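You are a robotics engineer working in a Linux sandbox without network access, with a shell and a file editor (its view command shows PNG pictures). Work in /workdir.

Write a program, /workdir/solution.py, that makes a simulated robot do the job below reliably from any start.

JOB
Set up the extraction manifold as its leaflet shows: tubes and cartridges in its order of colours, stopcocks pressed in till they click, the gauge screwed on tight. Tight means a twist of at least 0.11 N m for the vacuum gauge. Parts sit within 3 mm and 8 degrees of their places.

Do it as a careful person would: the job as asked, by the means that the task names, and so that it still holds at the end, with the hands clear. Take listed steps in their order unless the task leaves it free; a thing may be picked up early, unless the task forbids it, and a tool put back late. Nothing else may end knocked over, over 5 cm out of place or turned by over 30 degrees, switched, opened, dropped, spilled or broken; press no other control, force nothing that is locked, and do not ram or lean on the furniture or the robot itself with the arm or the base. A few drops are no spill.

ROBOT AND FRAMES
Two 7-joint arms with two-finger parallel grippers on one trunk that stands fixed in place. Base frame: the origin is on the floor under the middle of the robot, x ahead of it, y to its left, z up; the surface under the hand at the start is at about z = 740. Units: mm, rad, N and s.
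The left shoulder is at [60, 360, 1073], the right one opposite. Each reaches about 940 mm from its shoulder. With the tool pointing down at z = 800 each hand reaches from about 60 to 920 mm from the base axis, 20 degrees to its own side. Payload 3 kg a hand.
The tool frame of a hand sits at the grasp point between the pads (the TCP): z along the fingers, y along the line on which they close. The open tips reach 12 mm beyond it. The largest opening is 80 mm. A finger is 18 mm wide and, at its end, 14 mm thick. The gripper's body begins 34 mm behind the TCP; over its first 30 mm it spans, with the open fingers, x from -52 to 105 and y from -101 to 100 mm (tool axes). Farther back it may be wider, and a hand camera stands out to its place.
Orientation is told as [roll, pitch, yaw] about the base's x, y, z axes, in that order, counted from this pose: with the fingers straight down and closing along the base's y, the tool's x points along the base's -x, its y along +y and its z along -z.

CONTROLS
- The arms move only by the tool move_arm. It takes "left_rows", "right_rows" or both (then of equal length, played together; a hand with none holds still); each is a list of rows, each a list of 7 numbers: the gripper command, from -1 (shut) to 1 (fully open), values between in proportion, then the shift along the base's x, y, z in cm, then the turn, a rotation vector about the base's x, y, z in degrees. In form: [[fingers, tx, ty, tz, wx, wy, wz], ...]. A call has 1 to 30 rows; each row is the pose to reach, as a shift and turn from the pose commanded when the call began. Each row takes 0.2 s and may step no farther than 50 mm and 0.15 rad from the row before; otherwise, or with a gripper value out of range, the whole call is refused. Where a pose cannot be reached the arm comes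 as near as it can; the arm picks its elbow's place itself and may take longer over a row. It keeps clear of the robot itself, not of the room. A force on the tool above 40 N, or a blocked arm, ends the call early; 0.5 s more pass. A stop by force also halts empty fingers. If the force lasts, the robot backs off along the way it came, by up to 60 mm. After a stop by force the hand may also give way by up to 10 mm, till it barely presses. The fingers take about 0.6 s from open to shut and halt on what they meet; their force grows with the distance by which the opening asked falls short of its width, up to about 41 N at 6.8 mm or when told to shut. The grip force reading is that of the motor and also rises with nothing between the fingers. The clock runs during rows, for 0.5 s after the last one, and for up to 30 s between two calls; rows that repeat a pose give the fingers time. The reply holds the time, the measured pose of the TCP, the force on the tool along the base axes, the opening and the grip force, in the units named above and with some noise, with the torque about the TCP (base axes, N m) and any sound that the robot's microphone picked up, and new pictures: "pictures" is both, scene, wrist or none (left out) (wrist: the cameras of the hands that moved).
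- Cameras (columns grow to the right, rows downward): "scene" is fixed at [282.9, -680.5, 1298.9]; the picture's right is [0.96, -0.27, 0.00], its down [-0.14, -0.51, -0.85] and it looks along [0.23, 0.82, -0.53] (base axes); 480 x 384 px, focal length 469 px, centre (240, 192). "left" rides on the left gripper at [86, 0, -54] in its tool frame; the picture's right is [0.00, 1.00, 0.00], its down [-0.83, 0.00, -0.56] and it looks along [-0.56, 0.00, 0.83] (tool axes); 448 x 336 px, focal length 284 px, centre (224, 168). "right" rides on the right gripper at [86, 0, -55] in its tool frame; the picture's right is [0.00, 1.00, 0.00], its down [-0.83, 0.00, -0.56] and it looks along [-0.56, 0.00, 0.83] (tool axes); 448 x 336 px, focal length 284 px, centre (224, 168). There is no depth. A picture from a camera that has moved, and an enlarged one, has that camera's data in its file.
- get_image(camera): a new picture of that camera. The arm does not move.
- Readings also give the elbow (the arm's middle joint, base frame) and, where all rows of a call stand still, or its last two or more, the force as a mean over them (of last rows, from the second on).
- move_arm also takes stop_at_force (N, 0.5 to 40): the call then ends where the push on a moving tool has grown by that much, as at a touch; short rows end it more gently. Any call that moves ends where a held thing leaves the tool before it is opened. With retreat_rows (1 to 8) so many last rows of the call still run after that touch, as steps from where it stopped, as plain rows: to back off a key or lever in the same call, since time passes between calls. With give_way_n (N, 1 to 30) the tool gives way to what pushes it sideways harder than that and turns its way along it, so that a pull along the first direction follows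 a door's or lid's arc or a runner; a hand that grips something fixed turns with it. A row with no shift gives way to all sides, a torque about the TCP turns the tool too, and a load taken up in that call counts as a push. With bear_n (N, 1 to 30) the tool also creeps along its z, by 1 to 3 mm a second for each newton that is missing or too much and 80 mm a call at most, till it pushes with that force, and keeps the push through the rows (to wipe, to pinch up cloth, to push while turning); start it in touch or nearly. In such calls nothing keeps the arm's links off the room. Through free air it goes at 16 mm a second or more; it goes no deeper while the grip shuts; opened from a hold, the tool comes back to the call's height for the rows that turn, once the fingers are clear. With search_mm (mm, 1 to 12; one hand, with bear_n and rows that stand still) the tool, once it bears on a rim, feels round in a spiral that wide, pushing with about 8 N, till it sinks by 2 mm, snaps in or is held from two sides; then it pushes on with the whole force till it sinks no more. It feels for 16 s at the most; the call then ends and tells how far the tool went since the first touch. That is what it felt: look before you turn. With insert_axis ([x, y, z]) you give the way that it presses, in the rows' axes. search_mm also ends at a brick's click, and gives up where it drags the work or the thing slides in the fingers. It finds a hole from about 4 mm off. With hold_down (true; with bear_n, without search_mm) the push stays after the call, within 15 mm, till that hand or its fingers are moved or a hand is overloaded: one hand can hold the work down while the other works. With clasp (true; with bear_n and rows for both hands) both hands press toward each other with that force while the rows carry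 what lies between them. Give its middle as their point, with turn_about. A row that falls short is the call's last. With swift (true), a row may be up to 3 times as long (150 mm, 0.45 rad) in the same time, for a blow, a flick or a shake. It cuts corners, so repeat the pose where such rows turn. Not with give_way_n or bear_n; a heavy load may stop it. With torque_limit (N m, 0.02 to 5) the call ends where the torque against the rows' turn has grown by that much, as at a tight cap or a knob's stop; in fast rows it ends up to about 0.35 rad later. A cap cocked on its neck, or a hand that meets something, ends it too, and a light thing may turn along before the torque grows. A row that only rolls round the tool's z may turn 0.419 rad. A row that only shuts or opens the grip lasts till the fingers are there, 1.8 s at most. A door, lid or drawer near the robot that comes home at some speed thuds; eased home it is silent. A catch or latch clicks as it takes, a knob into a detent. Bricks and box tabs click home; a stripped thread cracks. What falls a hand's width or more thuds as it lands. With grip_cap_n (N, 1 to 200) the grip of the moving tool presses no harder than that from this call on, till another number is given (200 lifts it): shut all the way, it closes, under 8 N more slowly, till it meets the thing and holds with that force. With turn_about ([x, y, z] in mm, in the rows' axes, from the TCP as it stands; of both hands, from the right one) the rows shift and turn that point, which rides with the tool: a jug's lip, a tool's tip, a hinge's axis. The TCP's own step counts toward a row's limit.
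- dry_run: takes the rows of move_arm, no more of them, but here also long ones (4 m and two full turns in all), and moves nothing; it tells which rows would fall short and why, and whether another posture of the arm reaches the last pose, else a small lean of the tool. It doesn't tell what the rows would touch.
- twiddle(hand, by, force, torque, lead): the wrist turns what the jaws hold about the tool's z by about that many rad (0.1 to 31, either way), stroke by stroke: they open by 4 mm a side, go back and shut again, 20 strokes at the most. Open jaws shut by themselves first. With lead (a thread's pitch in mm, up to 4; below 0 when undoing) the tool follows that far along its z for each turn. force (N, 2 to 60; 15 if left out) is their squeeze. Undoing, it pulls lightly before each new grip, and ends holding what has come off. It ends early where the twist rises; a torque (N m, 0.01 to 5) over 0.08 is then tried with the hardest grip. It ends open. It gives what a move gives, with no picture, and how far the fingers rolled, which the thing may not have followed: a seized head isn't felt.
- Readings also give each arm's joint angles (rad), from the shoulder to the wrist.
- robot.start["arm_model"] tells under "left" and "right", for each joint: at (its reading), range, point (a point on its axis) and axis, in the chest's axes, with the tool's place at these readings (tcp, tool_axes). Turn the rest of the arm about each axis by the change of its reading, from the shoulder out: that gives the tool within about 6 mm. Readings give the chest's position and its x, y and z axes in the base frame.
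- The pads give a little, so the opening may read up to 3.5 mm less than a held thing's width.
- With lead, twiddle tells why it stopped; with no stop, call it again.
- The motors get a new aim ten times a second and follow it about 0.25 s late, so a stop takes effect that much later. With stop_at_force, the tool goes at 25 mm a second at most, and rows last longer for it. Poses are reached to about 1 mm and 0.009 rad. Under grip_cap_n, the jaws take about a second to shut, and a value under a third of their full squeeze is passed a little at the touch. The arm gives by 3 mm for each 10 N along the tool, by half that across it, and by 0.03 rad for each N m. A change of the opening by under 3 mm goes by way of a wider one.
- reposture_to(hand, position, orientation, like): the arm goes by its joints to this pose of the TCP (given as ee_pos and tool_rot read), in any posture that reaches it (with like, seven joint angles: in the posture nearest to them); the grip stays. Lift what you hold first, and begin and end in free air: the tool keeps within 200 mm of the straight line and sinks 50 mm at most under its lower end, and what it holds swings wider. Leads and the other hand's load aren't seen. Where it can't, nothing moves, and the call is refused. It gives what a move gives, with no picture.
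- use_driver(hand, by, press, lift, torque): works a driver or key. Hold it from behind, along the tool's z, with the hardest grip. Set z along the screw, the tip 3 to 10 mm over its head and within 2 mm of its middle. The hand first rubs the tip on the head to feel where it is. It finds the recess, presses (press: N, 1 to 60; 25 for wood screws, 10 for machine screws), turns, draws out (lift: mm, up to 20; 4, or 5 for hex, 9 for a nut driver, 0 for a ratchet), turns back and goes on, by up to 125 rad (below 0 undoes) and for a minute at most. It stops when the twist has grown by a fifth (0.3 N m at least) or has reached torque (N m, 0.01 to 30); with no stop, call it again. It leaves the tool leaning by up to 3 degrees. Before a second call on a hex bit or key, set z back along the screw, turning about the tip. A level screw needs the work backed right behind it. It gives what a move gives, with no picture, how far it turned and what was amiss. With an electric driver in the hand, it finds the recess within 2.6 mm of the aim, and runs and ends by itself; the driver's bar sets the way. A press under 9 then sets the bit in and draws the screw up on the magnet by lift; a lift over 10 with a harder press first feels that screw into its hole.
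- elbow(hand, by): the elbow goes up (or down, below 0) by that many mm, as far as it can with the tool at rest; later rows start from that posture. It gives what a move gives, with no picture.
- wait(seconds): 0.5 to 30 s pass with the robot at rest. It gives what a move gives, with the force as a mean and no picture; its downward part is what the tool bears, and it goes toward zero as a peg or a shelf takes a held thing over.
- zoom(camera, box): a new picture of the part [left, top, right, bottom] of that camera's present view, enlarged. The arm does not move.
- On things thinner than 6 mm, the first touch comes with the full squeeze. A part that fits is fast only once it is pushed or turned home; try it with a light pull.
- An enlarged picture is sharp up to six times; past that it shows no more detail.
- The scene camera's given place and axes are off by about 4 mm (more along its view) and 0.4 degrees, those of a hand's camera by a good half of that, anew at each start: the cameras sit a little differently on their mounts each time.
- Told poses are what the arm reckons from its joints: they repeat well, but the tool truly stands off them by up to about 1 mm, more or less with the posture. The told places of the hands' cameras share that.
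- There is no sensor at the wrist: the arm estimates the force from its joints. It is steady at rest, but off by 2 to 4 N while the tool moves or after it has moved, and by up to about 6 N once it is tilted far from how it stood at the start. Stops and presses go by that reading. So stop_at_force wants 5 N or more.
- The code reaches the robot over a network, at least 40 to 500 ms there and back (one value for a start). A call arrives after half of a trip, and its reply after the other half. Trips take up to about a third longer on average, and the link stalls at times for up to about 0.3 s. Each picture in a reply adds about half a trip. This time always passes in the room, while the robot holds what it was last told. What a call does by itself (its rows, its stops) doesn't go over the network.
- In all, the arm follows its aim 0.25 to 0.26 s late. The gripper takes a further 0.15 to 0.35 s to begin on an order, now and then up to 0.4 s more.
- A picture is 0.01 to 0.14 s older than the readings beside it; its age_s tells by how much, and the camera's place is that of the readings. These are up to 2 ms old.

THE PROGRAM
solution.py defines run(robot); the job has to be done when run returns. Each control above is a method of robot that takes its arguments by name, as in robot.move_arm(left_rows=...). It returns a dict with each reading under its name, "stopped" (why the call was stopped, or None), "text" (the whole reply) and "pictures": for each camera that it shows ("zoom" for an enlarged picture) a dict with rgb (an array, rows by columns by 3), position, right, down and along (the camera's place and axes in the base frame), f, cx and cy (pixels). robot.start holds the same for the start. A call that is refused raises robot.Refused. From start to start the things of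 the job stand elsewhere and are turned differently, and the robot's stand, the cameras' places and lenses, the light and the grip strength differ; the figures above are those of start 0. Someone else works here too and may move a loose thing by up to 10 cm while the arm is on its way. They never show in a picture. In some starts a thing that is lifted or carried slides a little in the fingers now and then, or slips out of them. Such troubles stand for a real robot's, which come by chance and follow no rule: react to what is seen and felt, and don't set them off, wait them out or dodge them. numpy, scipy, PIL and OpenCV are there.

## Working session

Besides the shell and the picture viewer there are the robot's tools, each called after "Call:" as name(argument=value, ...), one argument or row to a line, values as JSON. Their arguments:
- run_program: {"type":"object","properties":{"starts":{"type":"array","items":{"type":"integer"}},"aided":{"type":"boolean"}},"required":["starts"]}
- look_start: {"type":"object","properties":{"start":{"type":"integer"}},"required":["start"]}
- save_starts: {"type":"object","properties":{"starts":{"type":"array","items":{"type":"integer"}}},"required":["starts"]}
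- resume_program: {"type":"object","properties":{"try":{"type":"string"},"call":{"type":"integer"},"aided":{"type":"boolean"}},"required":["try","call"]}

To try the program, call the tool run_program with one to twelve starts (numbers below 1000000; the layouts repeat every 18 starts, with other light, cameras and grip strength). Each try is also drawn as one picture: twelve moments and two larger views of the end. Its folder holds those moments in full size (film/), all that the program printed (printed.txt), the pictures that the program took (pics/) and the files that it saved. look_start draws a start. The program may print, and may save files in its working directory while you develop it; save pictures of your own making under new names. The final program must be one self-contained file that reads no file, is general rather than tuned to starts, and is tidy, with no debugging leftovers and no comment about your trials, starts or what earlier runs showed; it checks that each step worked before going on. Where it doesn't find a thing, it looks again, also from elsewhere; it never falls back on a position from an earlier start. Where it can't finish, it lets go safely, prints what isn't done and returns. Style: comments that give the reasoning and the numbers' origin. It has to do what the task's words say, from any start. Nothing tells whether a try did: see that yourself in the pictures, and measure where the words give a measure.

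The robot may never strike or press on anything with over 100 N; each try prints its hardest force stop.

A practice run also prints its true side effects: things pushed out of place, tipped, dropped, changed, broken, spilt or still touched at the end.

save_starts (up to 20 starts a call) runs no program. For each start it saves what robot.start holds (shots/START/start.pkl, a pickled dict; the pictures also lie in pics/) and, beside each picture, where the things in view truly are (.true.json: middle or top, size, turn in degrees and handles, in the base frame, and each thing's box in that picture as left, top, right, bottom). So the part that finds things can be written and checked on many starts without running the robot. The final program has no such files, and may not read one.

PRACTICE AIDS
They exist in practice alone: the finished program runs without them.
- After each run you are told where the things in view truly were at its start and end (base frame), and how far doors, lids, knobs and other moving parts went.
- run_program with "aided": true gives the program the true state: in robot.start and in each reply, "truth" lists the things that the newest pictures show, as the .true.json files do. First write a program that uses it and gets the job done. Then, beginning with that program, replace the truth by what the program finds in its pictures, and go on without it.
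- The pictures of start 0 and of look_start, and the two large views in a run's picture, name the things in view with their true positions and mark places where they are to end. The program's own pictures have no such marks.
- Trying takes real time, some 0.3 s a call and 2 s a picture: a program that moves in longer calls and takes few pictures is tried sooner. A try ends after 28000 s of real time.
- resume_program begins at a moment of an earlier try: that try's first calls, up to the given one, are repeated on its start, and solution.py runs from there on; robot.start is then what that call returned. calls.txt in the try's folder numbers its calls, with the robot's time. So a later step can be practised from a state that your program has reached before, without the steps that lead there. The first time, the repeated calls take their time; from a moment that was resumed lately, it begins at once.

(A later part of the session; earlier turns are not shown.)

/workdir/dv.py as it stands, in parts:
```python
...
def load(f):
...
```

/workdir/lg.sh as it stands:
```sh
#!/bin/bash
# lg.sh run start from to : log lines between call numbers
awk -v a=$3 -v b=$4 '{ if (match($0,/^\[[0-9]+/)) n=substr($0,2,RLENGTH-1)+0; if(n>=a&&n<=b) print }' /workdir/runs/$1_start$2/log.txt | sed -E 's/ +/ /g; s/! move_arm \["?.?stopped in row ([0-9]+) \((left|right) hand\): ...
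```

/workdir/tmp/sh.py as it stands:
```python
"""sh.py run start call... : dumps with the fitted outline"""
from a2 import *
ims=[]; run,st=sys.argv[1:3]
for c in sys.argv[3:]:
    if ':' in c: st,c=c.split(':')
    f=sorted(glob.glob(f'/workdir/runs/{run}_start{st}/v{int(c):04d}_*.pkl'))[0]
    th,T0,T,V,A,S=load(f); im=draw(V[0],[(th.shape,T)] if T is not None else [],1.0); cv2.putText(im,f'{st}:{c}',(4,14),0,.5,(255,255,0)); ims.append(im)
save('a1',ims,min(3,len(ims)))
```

```bash
cd /workdir && python - <<'E'
import pickle,re
o=pickle.load(open('runs/022_start5/dry.pkl','rb'))[0]
for x in o: print(x[:4], x[4].replace('hand would fall short','').replace('no clear posture reaches the last pose from here','NOPOST')[:210])
E
./lg.sh 022 5 189 194; cat dev.py
```

```text
('left', 770, 450, 0) every row is in reach
('left', 770, 450, 90) every row is in reach
('left', 770, 600, 0) left : row 17, 18, 19 (row 17: the arm would meet the robot's body; short by 26.0 mm and 0.052 rad; NOPOST)
('left', 770, 600, 90) left : row 17, 18, 19 (row 17: the arm would meet the robot's body; short by 14.0 mm and 0.017 rad; NOPOST)
('left', 770, 750, 0) left : row 16, 17, 18, 19 (row 16: the arm would meet the robot's body; short by 5.0 mm and 0.0 rad; NOPOST)
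('left', 770, 750, 90) left : row 16, 17, 18, 19 (row 16: the arm would meet the robot's body; short by 8.0 mm and 0.017 rad; NOPOST)
('left', 770, 850, 0) left : row 1, 2, 3, 4, 5, 6, 7, 8, 9, 10, 11, 12, 13, 14, 15, 16, 17, 18, 19 (row 1: the arm is stretched; short by 56.0 mm and 0.0 rad; NOPOST)
('left', 770, 850, 90) left : row 1, 2, 3, 4, 5, 6, 7, 8, 9, 10, 11, 12, 13, 14, 15, 16, 17, 18, 19 (row 1: the arm is stretched; short by 56.0 mm and 0.122 rad; NOPOST)
('left', 950, 450, 0) every row is in reach
('left', 950, 450, 90) every row is in reach
('left', 950, 600, 0) left : row 17, 18, 19 (row 17: the arm would meet the other arm; short by 51.0 mm and 0.087 rad; NOPOST)
('left', 950, 600, 90) left : row 17, 18, 19 (row 17: the arm would meet the other arm; short by 21.0 mm and 0.035 rad; NOPOST)
('left', 950, 750, 0) left : row 17, 18, 19 (row 17: the arm would meet the other arm; short by 44.0 mm and 0.07 rad; NOPOST)
('left', 950, 750, 90) left : row 17, 18, 19 (row 17: the arm would meet the other arm; short by 44.0 mm and 0.07 rad; NOPOST)
('left', 950, 850, 0) left : row 1, 2, 3, 4, 5, 6, 7, 8, 9, 10, 11, 12, 13, 14, 15, 16, 17, 18, 19 (row 1: the arm is stretched; short by 54.0 mm and 0.0 rad; NOPOST)
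('left', 950, 850, 90) left : row 1, 2, 3, 4, 5, 6, 7, 8, 9, 10, 11, 12, 13, 14, 15, 16, 17, 18, 19 (row 1: the arm is stretched; short by 55.0 mm and 0.14 rad; NOPOST)
('right', 770, 450, 0) every row is in reach
('right', 770, 600, 0) right : row 17, 18, 19 (row 17: the arm would meet the robot's body; short by 27.0 mm and 0.052 rad; NOPOST)
('right', 770, 750, 0) right : row 16, 17, 18, 19 (row 16: the arm would meet the other arm; short by 5.0 mm and 0.0 rad; NOPOST)
('right', 770, 850, 0) right : row 1, 2, 3, 4, 5, 6, 7, 8, 9, 10, 11, 12, 13, 14, 15, 16, 17, 18, 19 (row 1: the arm is stretched; short by 57.0 mm and 0.0 rad; NOPOST)
('right', 950, 450, 0) every row is in reach
('right', 950, 600, 0) right : row 16, 17, 18, 19 (row 16: the arm would meet the other arm; short by 11.0 mm and 0.017 rad; NOPOST)
('right', 950, 750, 0) right : row 17, 18, 19 (row 17: the arm would meet the other arm; short by 55.0 mm and 0.087 rad; NOPOST)
('right', 950, 850, 0) right : row 1, 2, 3, 4, 5, 6, 7, 8, 9, 10, 11, 12, 13, 14, 15, 16, 17, 18, 19 (row 1: the arm is stretched; short by 56.0 mm and 0.0 rad; NOPOST)
[189 417s] measure tank [0.21] moved [0. 0. 0.] [0. 0. 0.] at [472. 171. 812.] tilt 0 ERR [4.6 16.5 -0.1] ttilt 0 dyaw 7.5
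[194 438s] the right hand cannot get where it should
[194 438s] aim [471.6 171.5 811.9] [('tube carrier', [471.0, 182.0, 813.0], 82.0, 0), ('manifold tank', [467.0, 155.0, 812.0], -98.0, 0)]
[194 438s] DRAG 0 0 1 right 2.683727374047011 [('tube carrier', [471.0, 182.0, 813.0], 82.0, 0), ('manifold tank', [467.0, 155.0, 812.0], -98.0, 0)]
"""Development helpers: load src modules into one namespace."""
import glob, pickle, sys, json, time
for f in sorted(glob.glob('/workdir/src/*.py')): exec(compile(open(f).read(),f,'exec'))
from meas import sheet, ld
np.set_printoptions(suppress=True,precision=2,linewidth=170)
NOM=pose((86,0,-54.5),np.array([[0,1,0],[-.8268,0,-.5625],[-.5625,0,.8268]]).T)
NOM[:3,:3]=Rotation.from_matrix(NOM[:3,:3]).as_matrix()
def told(s,h): return pose(s[h+'_ee_pos'],Rotation.from_euler('xyz',s[h+'_tool_rot']).as_matrix()@DOWN)
def which(c,s): return min(['left','right'],key=lambda h:np.linalg.norm(np.array(s[h+'_ee_pos'])-c['position']))
def draw(view,items,scale=1,screens=()):
    im=cv2.resize(view.rgb,None,fx=scale,fy=scale,interpolation=cv2.INTER_CUBIC)
    for sh,T in items:
        e=sh.outline(carry(inverse(T),view.eye)); P=carry(T,e[:,0]); P=P[view.shows(P,screens)]
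        for u in view.pixels(P)*scale-.5: cv2.circle(im,tuple(int(x*16) for x in u),14,(255,0,255),-1,cv2.LINE_AA,4)
    return im
def show(T): return f"{T[:3,3].round(2)} r{np.degrees(rotvec(T[:3,:3])).round(2)}"
def _pads(gap,yb=9.72,x=8.75,zt=12.0,zr=-5.4,rho=4.0,yr=8.4):
    s=Shape()
    for k in (-1,1):
        y=lambda d:k*(gap/2+d)
        s.line((x,y(yb),-5),(x,y(yb),7),-k*Y,DARK,step=.6)
        m=unit([66,0,80])
        s.line(np.array([x-rho,y(2.5),zt-rho])+rho*m,np.array([x-rho,y(9),zt-rho])+rho*m,-Z,DARK,step=.5)
        s.line((-x,y(2),zr),(-x,y(7.5),zr),Z,DARK,step=.5)
        s.line((-7.5,y(yr),zr),(7.5,y(yr),zr),-k*Y,DARK,step=1)
    return s
def mounts(i):
    s=pickle.load(open(f'/workdir/shots/{i}/start.pkl','rb')); M={}
    for h in ['right','left']:
        c=s['pictures'][h]
        T,q=fit(_pads(s[h+'_finger_gap']),pose(),[View(c,NOM,np.percentile(c['rgb'],95)*np.ones(3))],7,(3,3,3,.25,.25,.25),pivot=NOM[:3,3],rounds=4)
        M[h]=inverse(T)@NOM
    return M
def vw(run,n,M,white=(210,210,210)):
    c,s=ld(run,n); h=which(c,s); return View(c,told(s,h)@M[h],white)
def asview(d,M=None,white=(210,210,210)):
    cam=d['tool']@M[d['hand']] if M else d['camera']
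    v=View(d,cam,white,[Solid(*s) for s in d.get('screens',())]); v.hand=d.get('hand')
    if 'clear' in d: v.clear=d['clear']
    return v
def survey(i):
    f=[g for r in ('009','010','011') for g in glob.glob(f'/workdir/runs/{r}_start{i}/log.pkl')][0]
    log=pickle.load(open(f,'rb'))[0]; M={}
    for h in ['left','right']:
        d=log['views']['fing'+h]
        T,q=fit(_pads(d['gap']),pose(),[View(d,NOM,np.percentile(d['rgb'],95)*np.ones(3))],7,(3,3,3,.25,.25,.25),pivot=NOM[:3,3],rounds=4)
        M[h]=inverse(T)@NOM
    log['M']=M
    log['V']={n:asview(d,M) for n,d in log['views'].items()}
    log['things']=lambda n:[t for t in log['truth'].values() if n in t['name']]
    return log
def survey2(i):
    s=survey(i); b=pickle.load(open(f'/workdir/tmp/big{i}.pkl','rb')); s.update(b); W={}
    P=np.concatenate([carry(b['tray'],[(-35+dx,-261+y,30) for dx in(-12,0,12) for y in(-42,0,42)]),carry(b['lid'],[(x,y,17.5) for x in(-30,30) for y in(-80,-50,50,80)])])
    for h,n in(('left','overL'),('right','overR')):
        v=s['V'][n]; W[h]=np.median(sample(v.rgb,v.pixels(P[v.shows(P)])),0)
    s['W']=W; s['V']={n:asview(d,s['M'],W[d['hand']]) for n,d in s['views'].items()}
    return s
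def screens_of(s):
    K=s['tray']
    return [x.at(s['tank']) for x in TANK_BULK]+[x.at(s['leaflet']) for x in LEAFLET.solids]+[x.at(s['lid']) for x in LID.solids]+[x.at(s['carrier']) for x in CARRIER.solids]+[x.at(s['gauge']) for x in GAUGE.solids]+[x.at(K) for x in TRAY.solids[5:]]+[rod(carry(K,p),carry(K,p+100*Z),9) for p in RACK_PLACES]
def true_parts(i):
    """lying parts from vision, corrected by the truth"""
    tr,hits=pickle.load(open(f'/workdir/tmp/hits{i}.pkl','rb')); parts=pickle.load(open(f'/workdir/tmp/parts{i}.pkl','rb')); out=[]
    for k,(t,(kind,T)) in enumerate(zip(tr,parts)):
        c=(5,0,8) if kind=='stopcock' else (0,0,29.5)
        if np.linalg.norm((carry(T,c)-t['centre'])[:2])>10 or kind!='stopcock':
            H=[h for h in hits[k] if np.linalg.norm((carry(h[2],c)-t['centre'])[:2])<8]; T2=max(H,key=lambda h:h[1])[2]
            if angle(T2[:3,2],T[:3,2])>30: T=T2
        a=T[:3,2]; a=unit(a*(1,1,0))*np.sin(np.radians(t['tilt']))+Z*np.cos(np.radians(t['tilt']))
        R=axes(a,T[:3,0]); out.append((kind,pose(np.array(t['centre'])-R@c,R)))
    return out
class FakeRobot:
    def __init__(s,start): s.start=start
    def get_image(s,camera): return s.start
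def fake(i):
    """bench and arms for layout i, from the survey and the truth"""
    s=survey2(i); b=Bench(); K=pose(s['kit']); r=FakeRobot(s['start'])
    b.tray.T=K; b.tank.T=K.copy(); b.leaflet.T=s['leaflet']; b.lid.T=s['lid']; b.carrier.T=s['carrier']; b.gauge.T=s['gauge']
    sc=iter(b.stopcocks)
    for kind,T in true_parts(i):
        (next(sc) if kind=='stopcock' else [c for c in b.cartridges if c.colour==kind][0]).T=T
    for t,p in zip(b.tubes,RACK_PLACES): t.T=K@pose(p)
    return b,[Arm(r,h) for h in('left','right')],s
```

```bash
cd /workdir
grep -h " grip " runs/021_*/log.txt | sed -E 's/.* grip (red |yellow |green |blue )?([a-z]+) \[([0-9.]+), ([0-9.]+).*/\2 \3 \4/' | awk '{m=$2>$3?$2:$3; a[$1]=a[$1]" "m} END{for(k in a) print k, a[k]}' | while read k r; do echo $k $(echo $r | tr ' ' '\n' | sort -n | head -14 | tr '\n' ' ') n=$(echo $r | wc -w); done; grep -h -B2 -A1 "touch\|changed by as much" runs/021_start{24,34}/log.txt | grep -B3 -A0 "TROUBLE" | cut -c1-200 | head; grep -h "grasp .*cartridge" runs/021_*/log.txt | sed -E 's/ +/ /g' | awk '{print $7,$8}' | sort -k2 -n | uniq -c | tail -12
```

```text
gauge 0.97 0.97 n=2
stopcock 0.01 0.02 0.06 0.15 0.16 0.16 0.19 0.2 0.23 0.24 0.24 0.27 0.34 0.34 n=94
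cartridge 0.61 0.63 0.67 0.67 0.68 0.69 0.7 0.7 0.73 0.73 0.73 0.74 0.76 0.76 n=24
lid 0.58 0.6 0.68 0.73 0.76 0.78 0.81 0.83 0.85 0.91 0.91 0.91 0.93 n=13
tube 0.47 0.48 0.53 0.53 0.54 0.54 0.55 0.56 0.56 0.56 0.56 0.56 0.56 0.57 n=80
carrier 0.52 0.53 0.54 0.55 0.56 0.62 0.62 0.64 0.66 0.68 0.71 0.73 0.76 0.77 n=16
      1 cost 3.2
      1 cost 3.3
      1 cost 3.9
      1 cost 4.3
      1 cost 4.5
      1 cost 4.7
      1 cost 5.1
      1 cost 5.3
      1 cost 6.9
      1 cost 7.4
      1 cost 8.2
      1 cost 8.4
```

```bash
cd /workdir && ./lg.sh 021 19 0 2000 200 | grep -n "PICK stopcock\|TROUBLE" | head -20; ./lg.sh 021 19 0 2000 230 | grep -B14 -m1 "TROUBLE"
```

```text
72:[139 276s] PICK stopcock
79:[156 309s] PICK stopcock
89:[174 339s] PICK stopcock
102:[204 387s] PICK stopcock
109:[220 422s] TROUBLE the fingers missed the stopcock
110:[221 424s] PICK stopcock
117:[237 460s] TROUBLE the fingers missed the stopcock
118:[238 461s] PICK stopcock
125:[254 498s] TROUBLE the fingers missed the stopcock
126:[255 499s] PICK stopcock
133:[270 535s] TROUBLE the fingers missed the stopcock
134:[271 536s] PICK stopcock
141:[286 572s] TROUBLE the fingers missed the stopcock
[189 372s] lower stopcock off [0.8 0.4 3.1] left p[551.9 190. 923.1] z[-0.04 -0.76 -0.65] F[-1.0, 0.8, 9.1] gap 12.3 gf 21.3
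[191 373s] grip stopcock [0.16, 0.19] slid [0. 0. 0.] [0. 0. 0.] at [546. 178. 909.] tilt 0 ERR [1.6 6.6 -1.7] ttilt 12 
[193 376s] lower stopcock off [0.4 0.3 2.8] left p[551.5 190. 922.8] z[-0.04 -0.76 -0.64] F[0.1, 1.5, 9.3] gap 12.3 gf 20.9
[195 377s] grip stopcock [0.16, 0.16] slid [0. 0. 0.] [0. 0. 0.] at [545. 177. 909.] tilt 0 ERR [2. 7. -2.] ttilt 15 
[197 380s] lower stopcock off [1.1 1. 2.5] left p[552.2 188.5 922.5] z[-0.04 -0.76 -0.65] F[-0.8, 1.4, 9.0] gap 12.3 gf 21.2
[199 380s] grip stopcock [0.16, 0.14] slid [0. 0. 0.] [0. 0. 0.] at [546. 175. 909.] tilt 0 ERR [1.7 8.2 -1.8] ttilt 18 
[201 383s] lower stopcock off [0.2 0.9 2.1] left p[551.5 192.5 922.1] z[-0.04 -0.76 -0.65] F[0.0, 1.0, 5.9] gap 12.2 gf 21.2
[204 387s] PICK stopcock
[206 392s] measure stopcock [0.19] moved [0. 0. 0.] [0. 0. 0.] at [545. 177. 900.] tilt 0 ERR [2.5 -7.5 3.3] ttilt 90
[208 397s] measure stopcock [0.19] moved [0. 0. 0.] [0. 0. 0.] at [545. 177. 900.] tilt 0 ERR [2.5 -7.5 3.3] ttilt 90
[210 401s] measure stopcock [0.58] moved [-2.2 5.2 -0.] [-0. -0. -4.] at [543. 183. 900.] tilt 0 ERR [0.3 -2. 3.3] ttilt 90
[210 401s] grasp stopcock left cost 4.8 toolz [-0. -0. -1.] w 24 axis [-0. -0. -1.] at [-0. -0. 24.]
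[218 418s] measure stopcock [0.2] moved [0. 0. 0.] [0. 0. 0.] at [543. 183. 900.] tilt 0 ERR [4.3 -3. 3.3] ttilt 90
[220 422s] measure stopcock [0.3] moved [-3.8 4.2 0.] [0. 0. 14.] at [539. 186. 900.] tilt 0 ERR [0.5 0. 3.3] ttilt 90
[220 422s] TROUBLE the fingers missed the stopcock
```

```bash
cd /workdir && ./lg.sh 021 19 170 190 230; grep -h " grip stopcock" runs/021_*/log.txt | sed -E 's/.* grip stopcock \[([0-9.]+), ([0-9.]+).*/\1 \2/' | awk '{m=$1>$2?$1:$2; print m}' | sort -n | tr '\n' ' '; for s in 19 21 22 24 25 34; do grep -h " grip stopcock" runs/021_start$s/log.txt | sed -E 's/ +/ /g' | awk -v s=$s '{gsub(/[\[\],]/,""); m=$5>$6?$5:$6; if(m<0.42) print s,$0}' | cut -c1-150; done
```

```text
[170 335s] ! move_arm ['heard: snap']
[170 335s] lower stopcock off [-0.3 -0.4 1.8] right p[550.3 137.6 914.9] z[-0. -0.04 -1.] F[0.0, -0.6, 3.8] gap 13.5 gf 21.0
[174 339s] measure stopcock [0.56] moved [0. -2.1 -0.1] [0. -0. -2.] at [545. 135. 899.] tilt 0 ERR [-0.6 -0.5 0.2] ttilt 0
[174 339s] STEP press_stopcock -29.0 state173 cpu 63 pics 50
[174 339s] PICK stopcock
[178 353s] locate stopcock [0.38, 0.36, 0.36, 0.38, 0.33, 0.13, 0.14, 0.13, 0.15, 0.14] True p [330. 71. 749.] at [330. 78. 748.] tilt 88 ERR [-0.1 -0.1 1.7] ttilt 90
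[178 353s] grasp stopcock left cost 6.9 toolz [0.52 0.35 -0.78] w 25 axis [-0.76 -0. -0.65] at [10.4 0. 24.2]
[183 362s] holds left p[322.8 64.5 805.8] z[0.53 0.35 -0.77] F[-1.1, 1.3, -0.1] gap 12.3 gf 20.8
[184 362s] grip stopcock [0.16, 0.24] slid [0. 0. 0.] [0. 0. 0.] at [333. 78. 792.] tilt 88 ERR [1.6 1. 6.3] ttilt 77 
[187 369s] grip stopcock [0.14, 0.2] slid [0. 0. 0.] [0. 0. 0.] at [545. 177. 920.] tilt 0 ERR [2.4 5.9 -1.6] ttilt 12 
[189 372s] lower stopcock off [0.8 0.4 3.1] left p[551.9 190. 923.1] z[-0.04 -0.76 -0.65] F[-1.0, 0.8, 9.1] gap 12.3 gf 21.3
0.01 0.02 0.06 0.15 0.16 0.16 0.19 0.2 0.23 0.24 0.24 0.27 0.34 0.34 0.35 0.35 0.35 0.36 0.37 0.37 0.37 0.38 0.38 0.39 0.4 0.41 0.41 0.41 0.41 0.42 0.42 0.42 0.42 0.42 0.43 0.43 0.43 0.44 0.45 0.46 0.47 0.47 0.47 0.47 0.48 0.48 0.48 0.48 0.49 0.49 0.5 0.5 0.51 0.51 0.51 0.51 0.52 0.52 0.52 0.52 0.53 0.53 0.54 0.54 0.54 0.55 0.55 0.55 0.56 0.57 0.58 0.58 0.59 0.59 0.59 0.59 0.59 0.6 0.61 0.61 0.61 0.61 0.61 0.62 0.62 0.62 0.63 0.64 0.66 0.66 0.68 0.7 0.71 0.71 19 184 362s grip stopcock 0.16 0.24 slid 0. 0. 0. 0. 0. 0. at 333. 78. 792. tilt 88 ERR 1.6 1. 6.3 ttilt 77 
19 187 369s grip stopcock 0.14 0.2 slid 0. 0. 0. 0. 0. 0. at 545. 177. 920. tilt 0 ERR  2.4 5.9 -1.6 ttilt 12 
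19 191 373s grip stopcock 0.16 0.19 slid 0. 0. 0. 0. 0. 0. at 546. 178. 909. tilt 0 ERR  1.6 6.6 -1.7 ttilt 12 
19 195 377s grip stopcock 0.16 0.16 slid 0. 0. 0. 0. 0. 0. at 545. 177. 909. tilt 0 ERR  2. 7. -2. ttilt 15 
19 199 380s grip stopcock 0.16 0.14 slid 0. 0. 0. 0. 0. 0. at 546. 175. 909. tilt 0 ERR  1.7 8.2 -1.8 ttilt 18 
21 198 412s grip stopcock 0.36 0.36 slid -0.2 -0.1 0.2  2. -0. 1. at 505. -8. 921. tilt 1 ERR  0.3 1.3 -0.5 ttilt 1 
21 330 747s grip stopcock 0.34 0.33 slid -0.3 -0.1 0.3  1. -0. 0. at 507. -9. 920. tilt 0 ERR 0.2 1. 0.4 ttilt 1 
21 351 785s grip stopcock 0.41 0.27 slid -0.1 0. 0.1 0. 0. 0. at 496. -10. 911. tilt 0 ERR  0.1 -0.3 0.1 ttilt 2 
22 145 345s grip stopcock 0.41 0.41 slid -0.2 -0.1 -0.  -1. 1. -0. at 656. 91. 920. tilt 1 ERR 0.5 0.6 0.4 ttilt 1 
22 160 377s grip stopcock 0.38 0.41 slid  0. -0.1 -0.4 -0. -1. 1. at 655. 91. 946. tilt 2 ERR -0.7 -0.1 -0.1 ttilt 0 
22 199 491s grip stopcock 0.32 0.34 slid -0.4 -0. 0.4 -0. -1. -0. at 655. 91. 921. tilt 1 ERR -0.5 1.3 -0.2 ttilt 0 
22 216 531s grip stopcock 0.41 0.41 slid -0.1 0. 0.1  0. -0. -0. at 647. 129. 920. tilt 0 ERR -0.1 0.1 -0.9 ttilt 1 
22 246 608s grip stopcock 0.01 0.0 slid 0. 0. 0. 0. 0. 0. at  484. -258. 790. tilt 90 ERR  -4.4 -30.9 44.4 ttilt 90 
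22 320 787s grip stopcock 0.38 0.39 slid -0.2 0.1 0.3 -2. 0. -2. at 657. 92. 921. tilt 0 ERR 0.5 0.8 0.9 ttilt 0 
22 334 820s grip stopcock 0.36 0.38 slid -0.2 -0.2 -0.2  0. -2. -0. at 656. 90. 946. tilt 2 ERR 0. 0.8 0.7 ttilt 1 
22 337 830s grip stopcock 0.37 0.27 slid -0.4 0. 0.   0. 0. -2. at 646. 90. 920. tilt 0 ERR  0.3 -0.4 -0.1 ttilt 2 
24 195 420s grip stopcock 0.35 0.35 slid 0.2 0.1 0.  -0. -1. -0. at 587. 174. 919. tilt 1 ERR -0.8 -0.4 0.1 ttilt 1 
24 199 425s grip stopcock 0.38 0.36 slid -0.1 -0. -0.   0. -0. 0. at 587. 175. 911. tilt 1 ERR  0. -1.1 -0.1 ttilt 2 
24 232 490s grip stopcock 0.15 0.13 slid 0. 0. 0. 0. 0. 0. at 595. 40. 920. tilt 1 ERR  0.4 -0.9 0.2 ttilt 2 
24 281 598s grip stopcock 0.34 0.35 slid -0.7 -0.1 0.5 0. 1. 0. at 594. 170. 921. tilt 1 ERR  1.1 -0.2 0.6 ttilt 1 
24 334 736s grip stopcock 0.34 0.35 slid -0.7 -0.1 0.5 1. 0. 1. at 596. 40. 920. tilt 0 ERR -0.6 0.8 0.  ttilt 1 
25 146 317s grip stopcock 0.23 0.23 slid 0. 0. 0. 0. 0. 0. at 605. 92. 920. tilt 0 ERR  0.6 -0.2 -0.5 ttilt 1 
25 182 400s grip stopcock 0.06 0.06 slid 0. 0. 0. 0. 0. 0. at 605. 92. 919. tilt 0 ERR  0.7 -0.6 0.  ttilt 2 
25 200 440s grip stopcock 0.37 0.37 slid  0. -0. 0.1 -0. -0. 0. at 596. 129. 920. tilt 0 ERR  0.1 0.9 -0.5 ttilt 1 
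25 219 485s grip stopcock 0.24 0.24 slid 0. 0. 0. 0. 0. 0. at 596. 226. 919. tilt 1 ERR -0.4 -0.8 0.4 ttilt 1 
25 232 510s grip stopcock 0.37 0.4 slid  0.8 -0. -0.2  0. -1. 0. at 595. 228. 945. tilt 1 ERR  0.4 -0.8 -0.4 ttilt 0 
25 267 596s grip stopcock 0.27 0.27 slid -0.3 -0. 0.3  0. -1. -0. at 605. 91. 919. tilt 1 ERR 0.7 0.2 0.  ttilt 0 
34 225 466s grip stopcock 0.37 0.36 slid -0.3 0. 0.1  1. -0. 1. at 499. 92. 921. tilt 0 ERR  0.9 -0.8 0.6 ttilt 0 
34 257 524s grip stopcock 0.02 0.01 slid 0. 0. 0. 0. 0. 0. at 499. 91. 920. tilt 0 ERR  0.2 1.3 -0.6 ttilt 2 
```

```bash
cd /workdir/tmp && python sh.py 021 34 257 25:182 24:232 19:184 22:246 25:146; cd ..; ./lg.sh 021 22 236 252 200
```

```text
[236 580s] locate stopcock [0.42, 0.17] True p [489. -263. 749.] at [484. -258. 746.] tilt 91 ERR [-0.1 -0.3 -0.] ttilt 90
[236 580s] PICK stopcock
[240 596s] locate stopcock [0.39, 0.18] True p [489. -262. 748.] at [484. -258. 746.] tilt 90 ERR [-0.1 0.2 -0.2] ttilt 90
[240 596s] grasp stopcock right cost 3.1 toolz [-0.06 0.64 -0.77] w 24 axis [-0.77 -0. -0.64] at [9.8 0. 20.7]
[245 608s] holds right p[489.6 -270.4 801.2] z[-0.06 0.64 -0.77] F[-1.0, 0.0, -1.2] gap 13.0 gf 0.0
[246 608s] grip stopcock [0.01, 0.0] slid [0. 0. 0.] [0. 0. 0.] at [484. -258. 790.] tilt 90 ERR [-4.4 -30.9 44.4] ttilt 90 
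[247 610s] ! move_arm ['stopped in row 1 (right hand): the held thing left the tool']
[247 610s] TROUBLE the stopcock slipped out of the fingers
[251 615s] locate stopcock [0.45, 0.2] True p [481. -224. 752.] at [487. -226. 746.] tilt 90 ERR [-0.6 1. -0.4] ttilt 90
[251 615s] PICK stopcock
```

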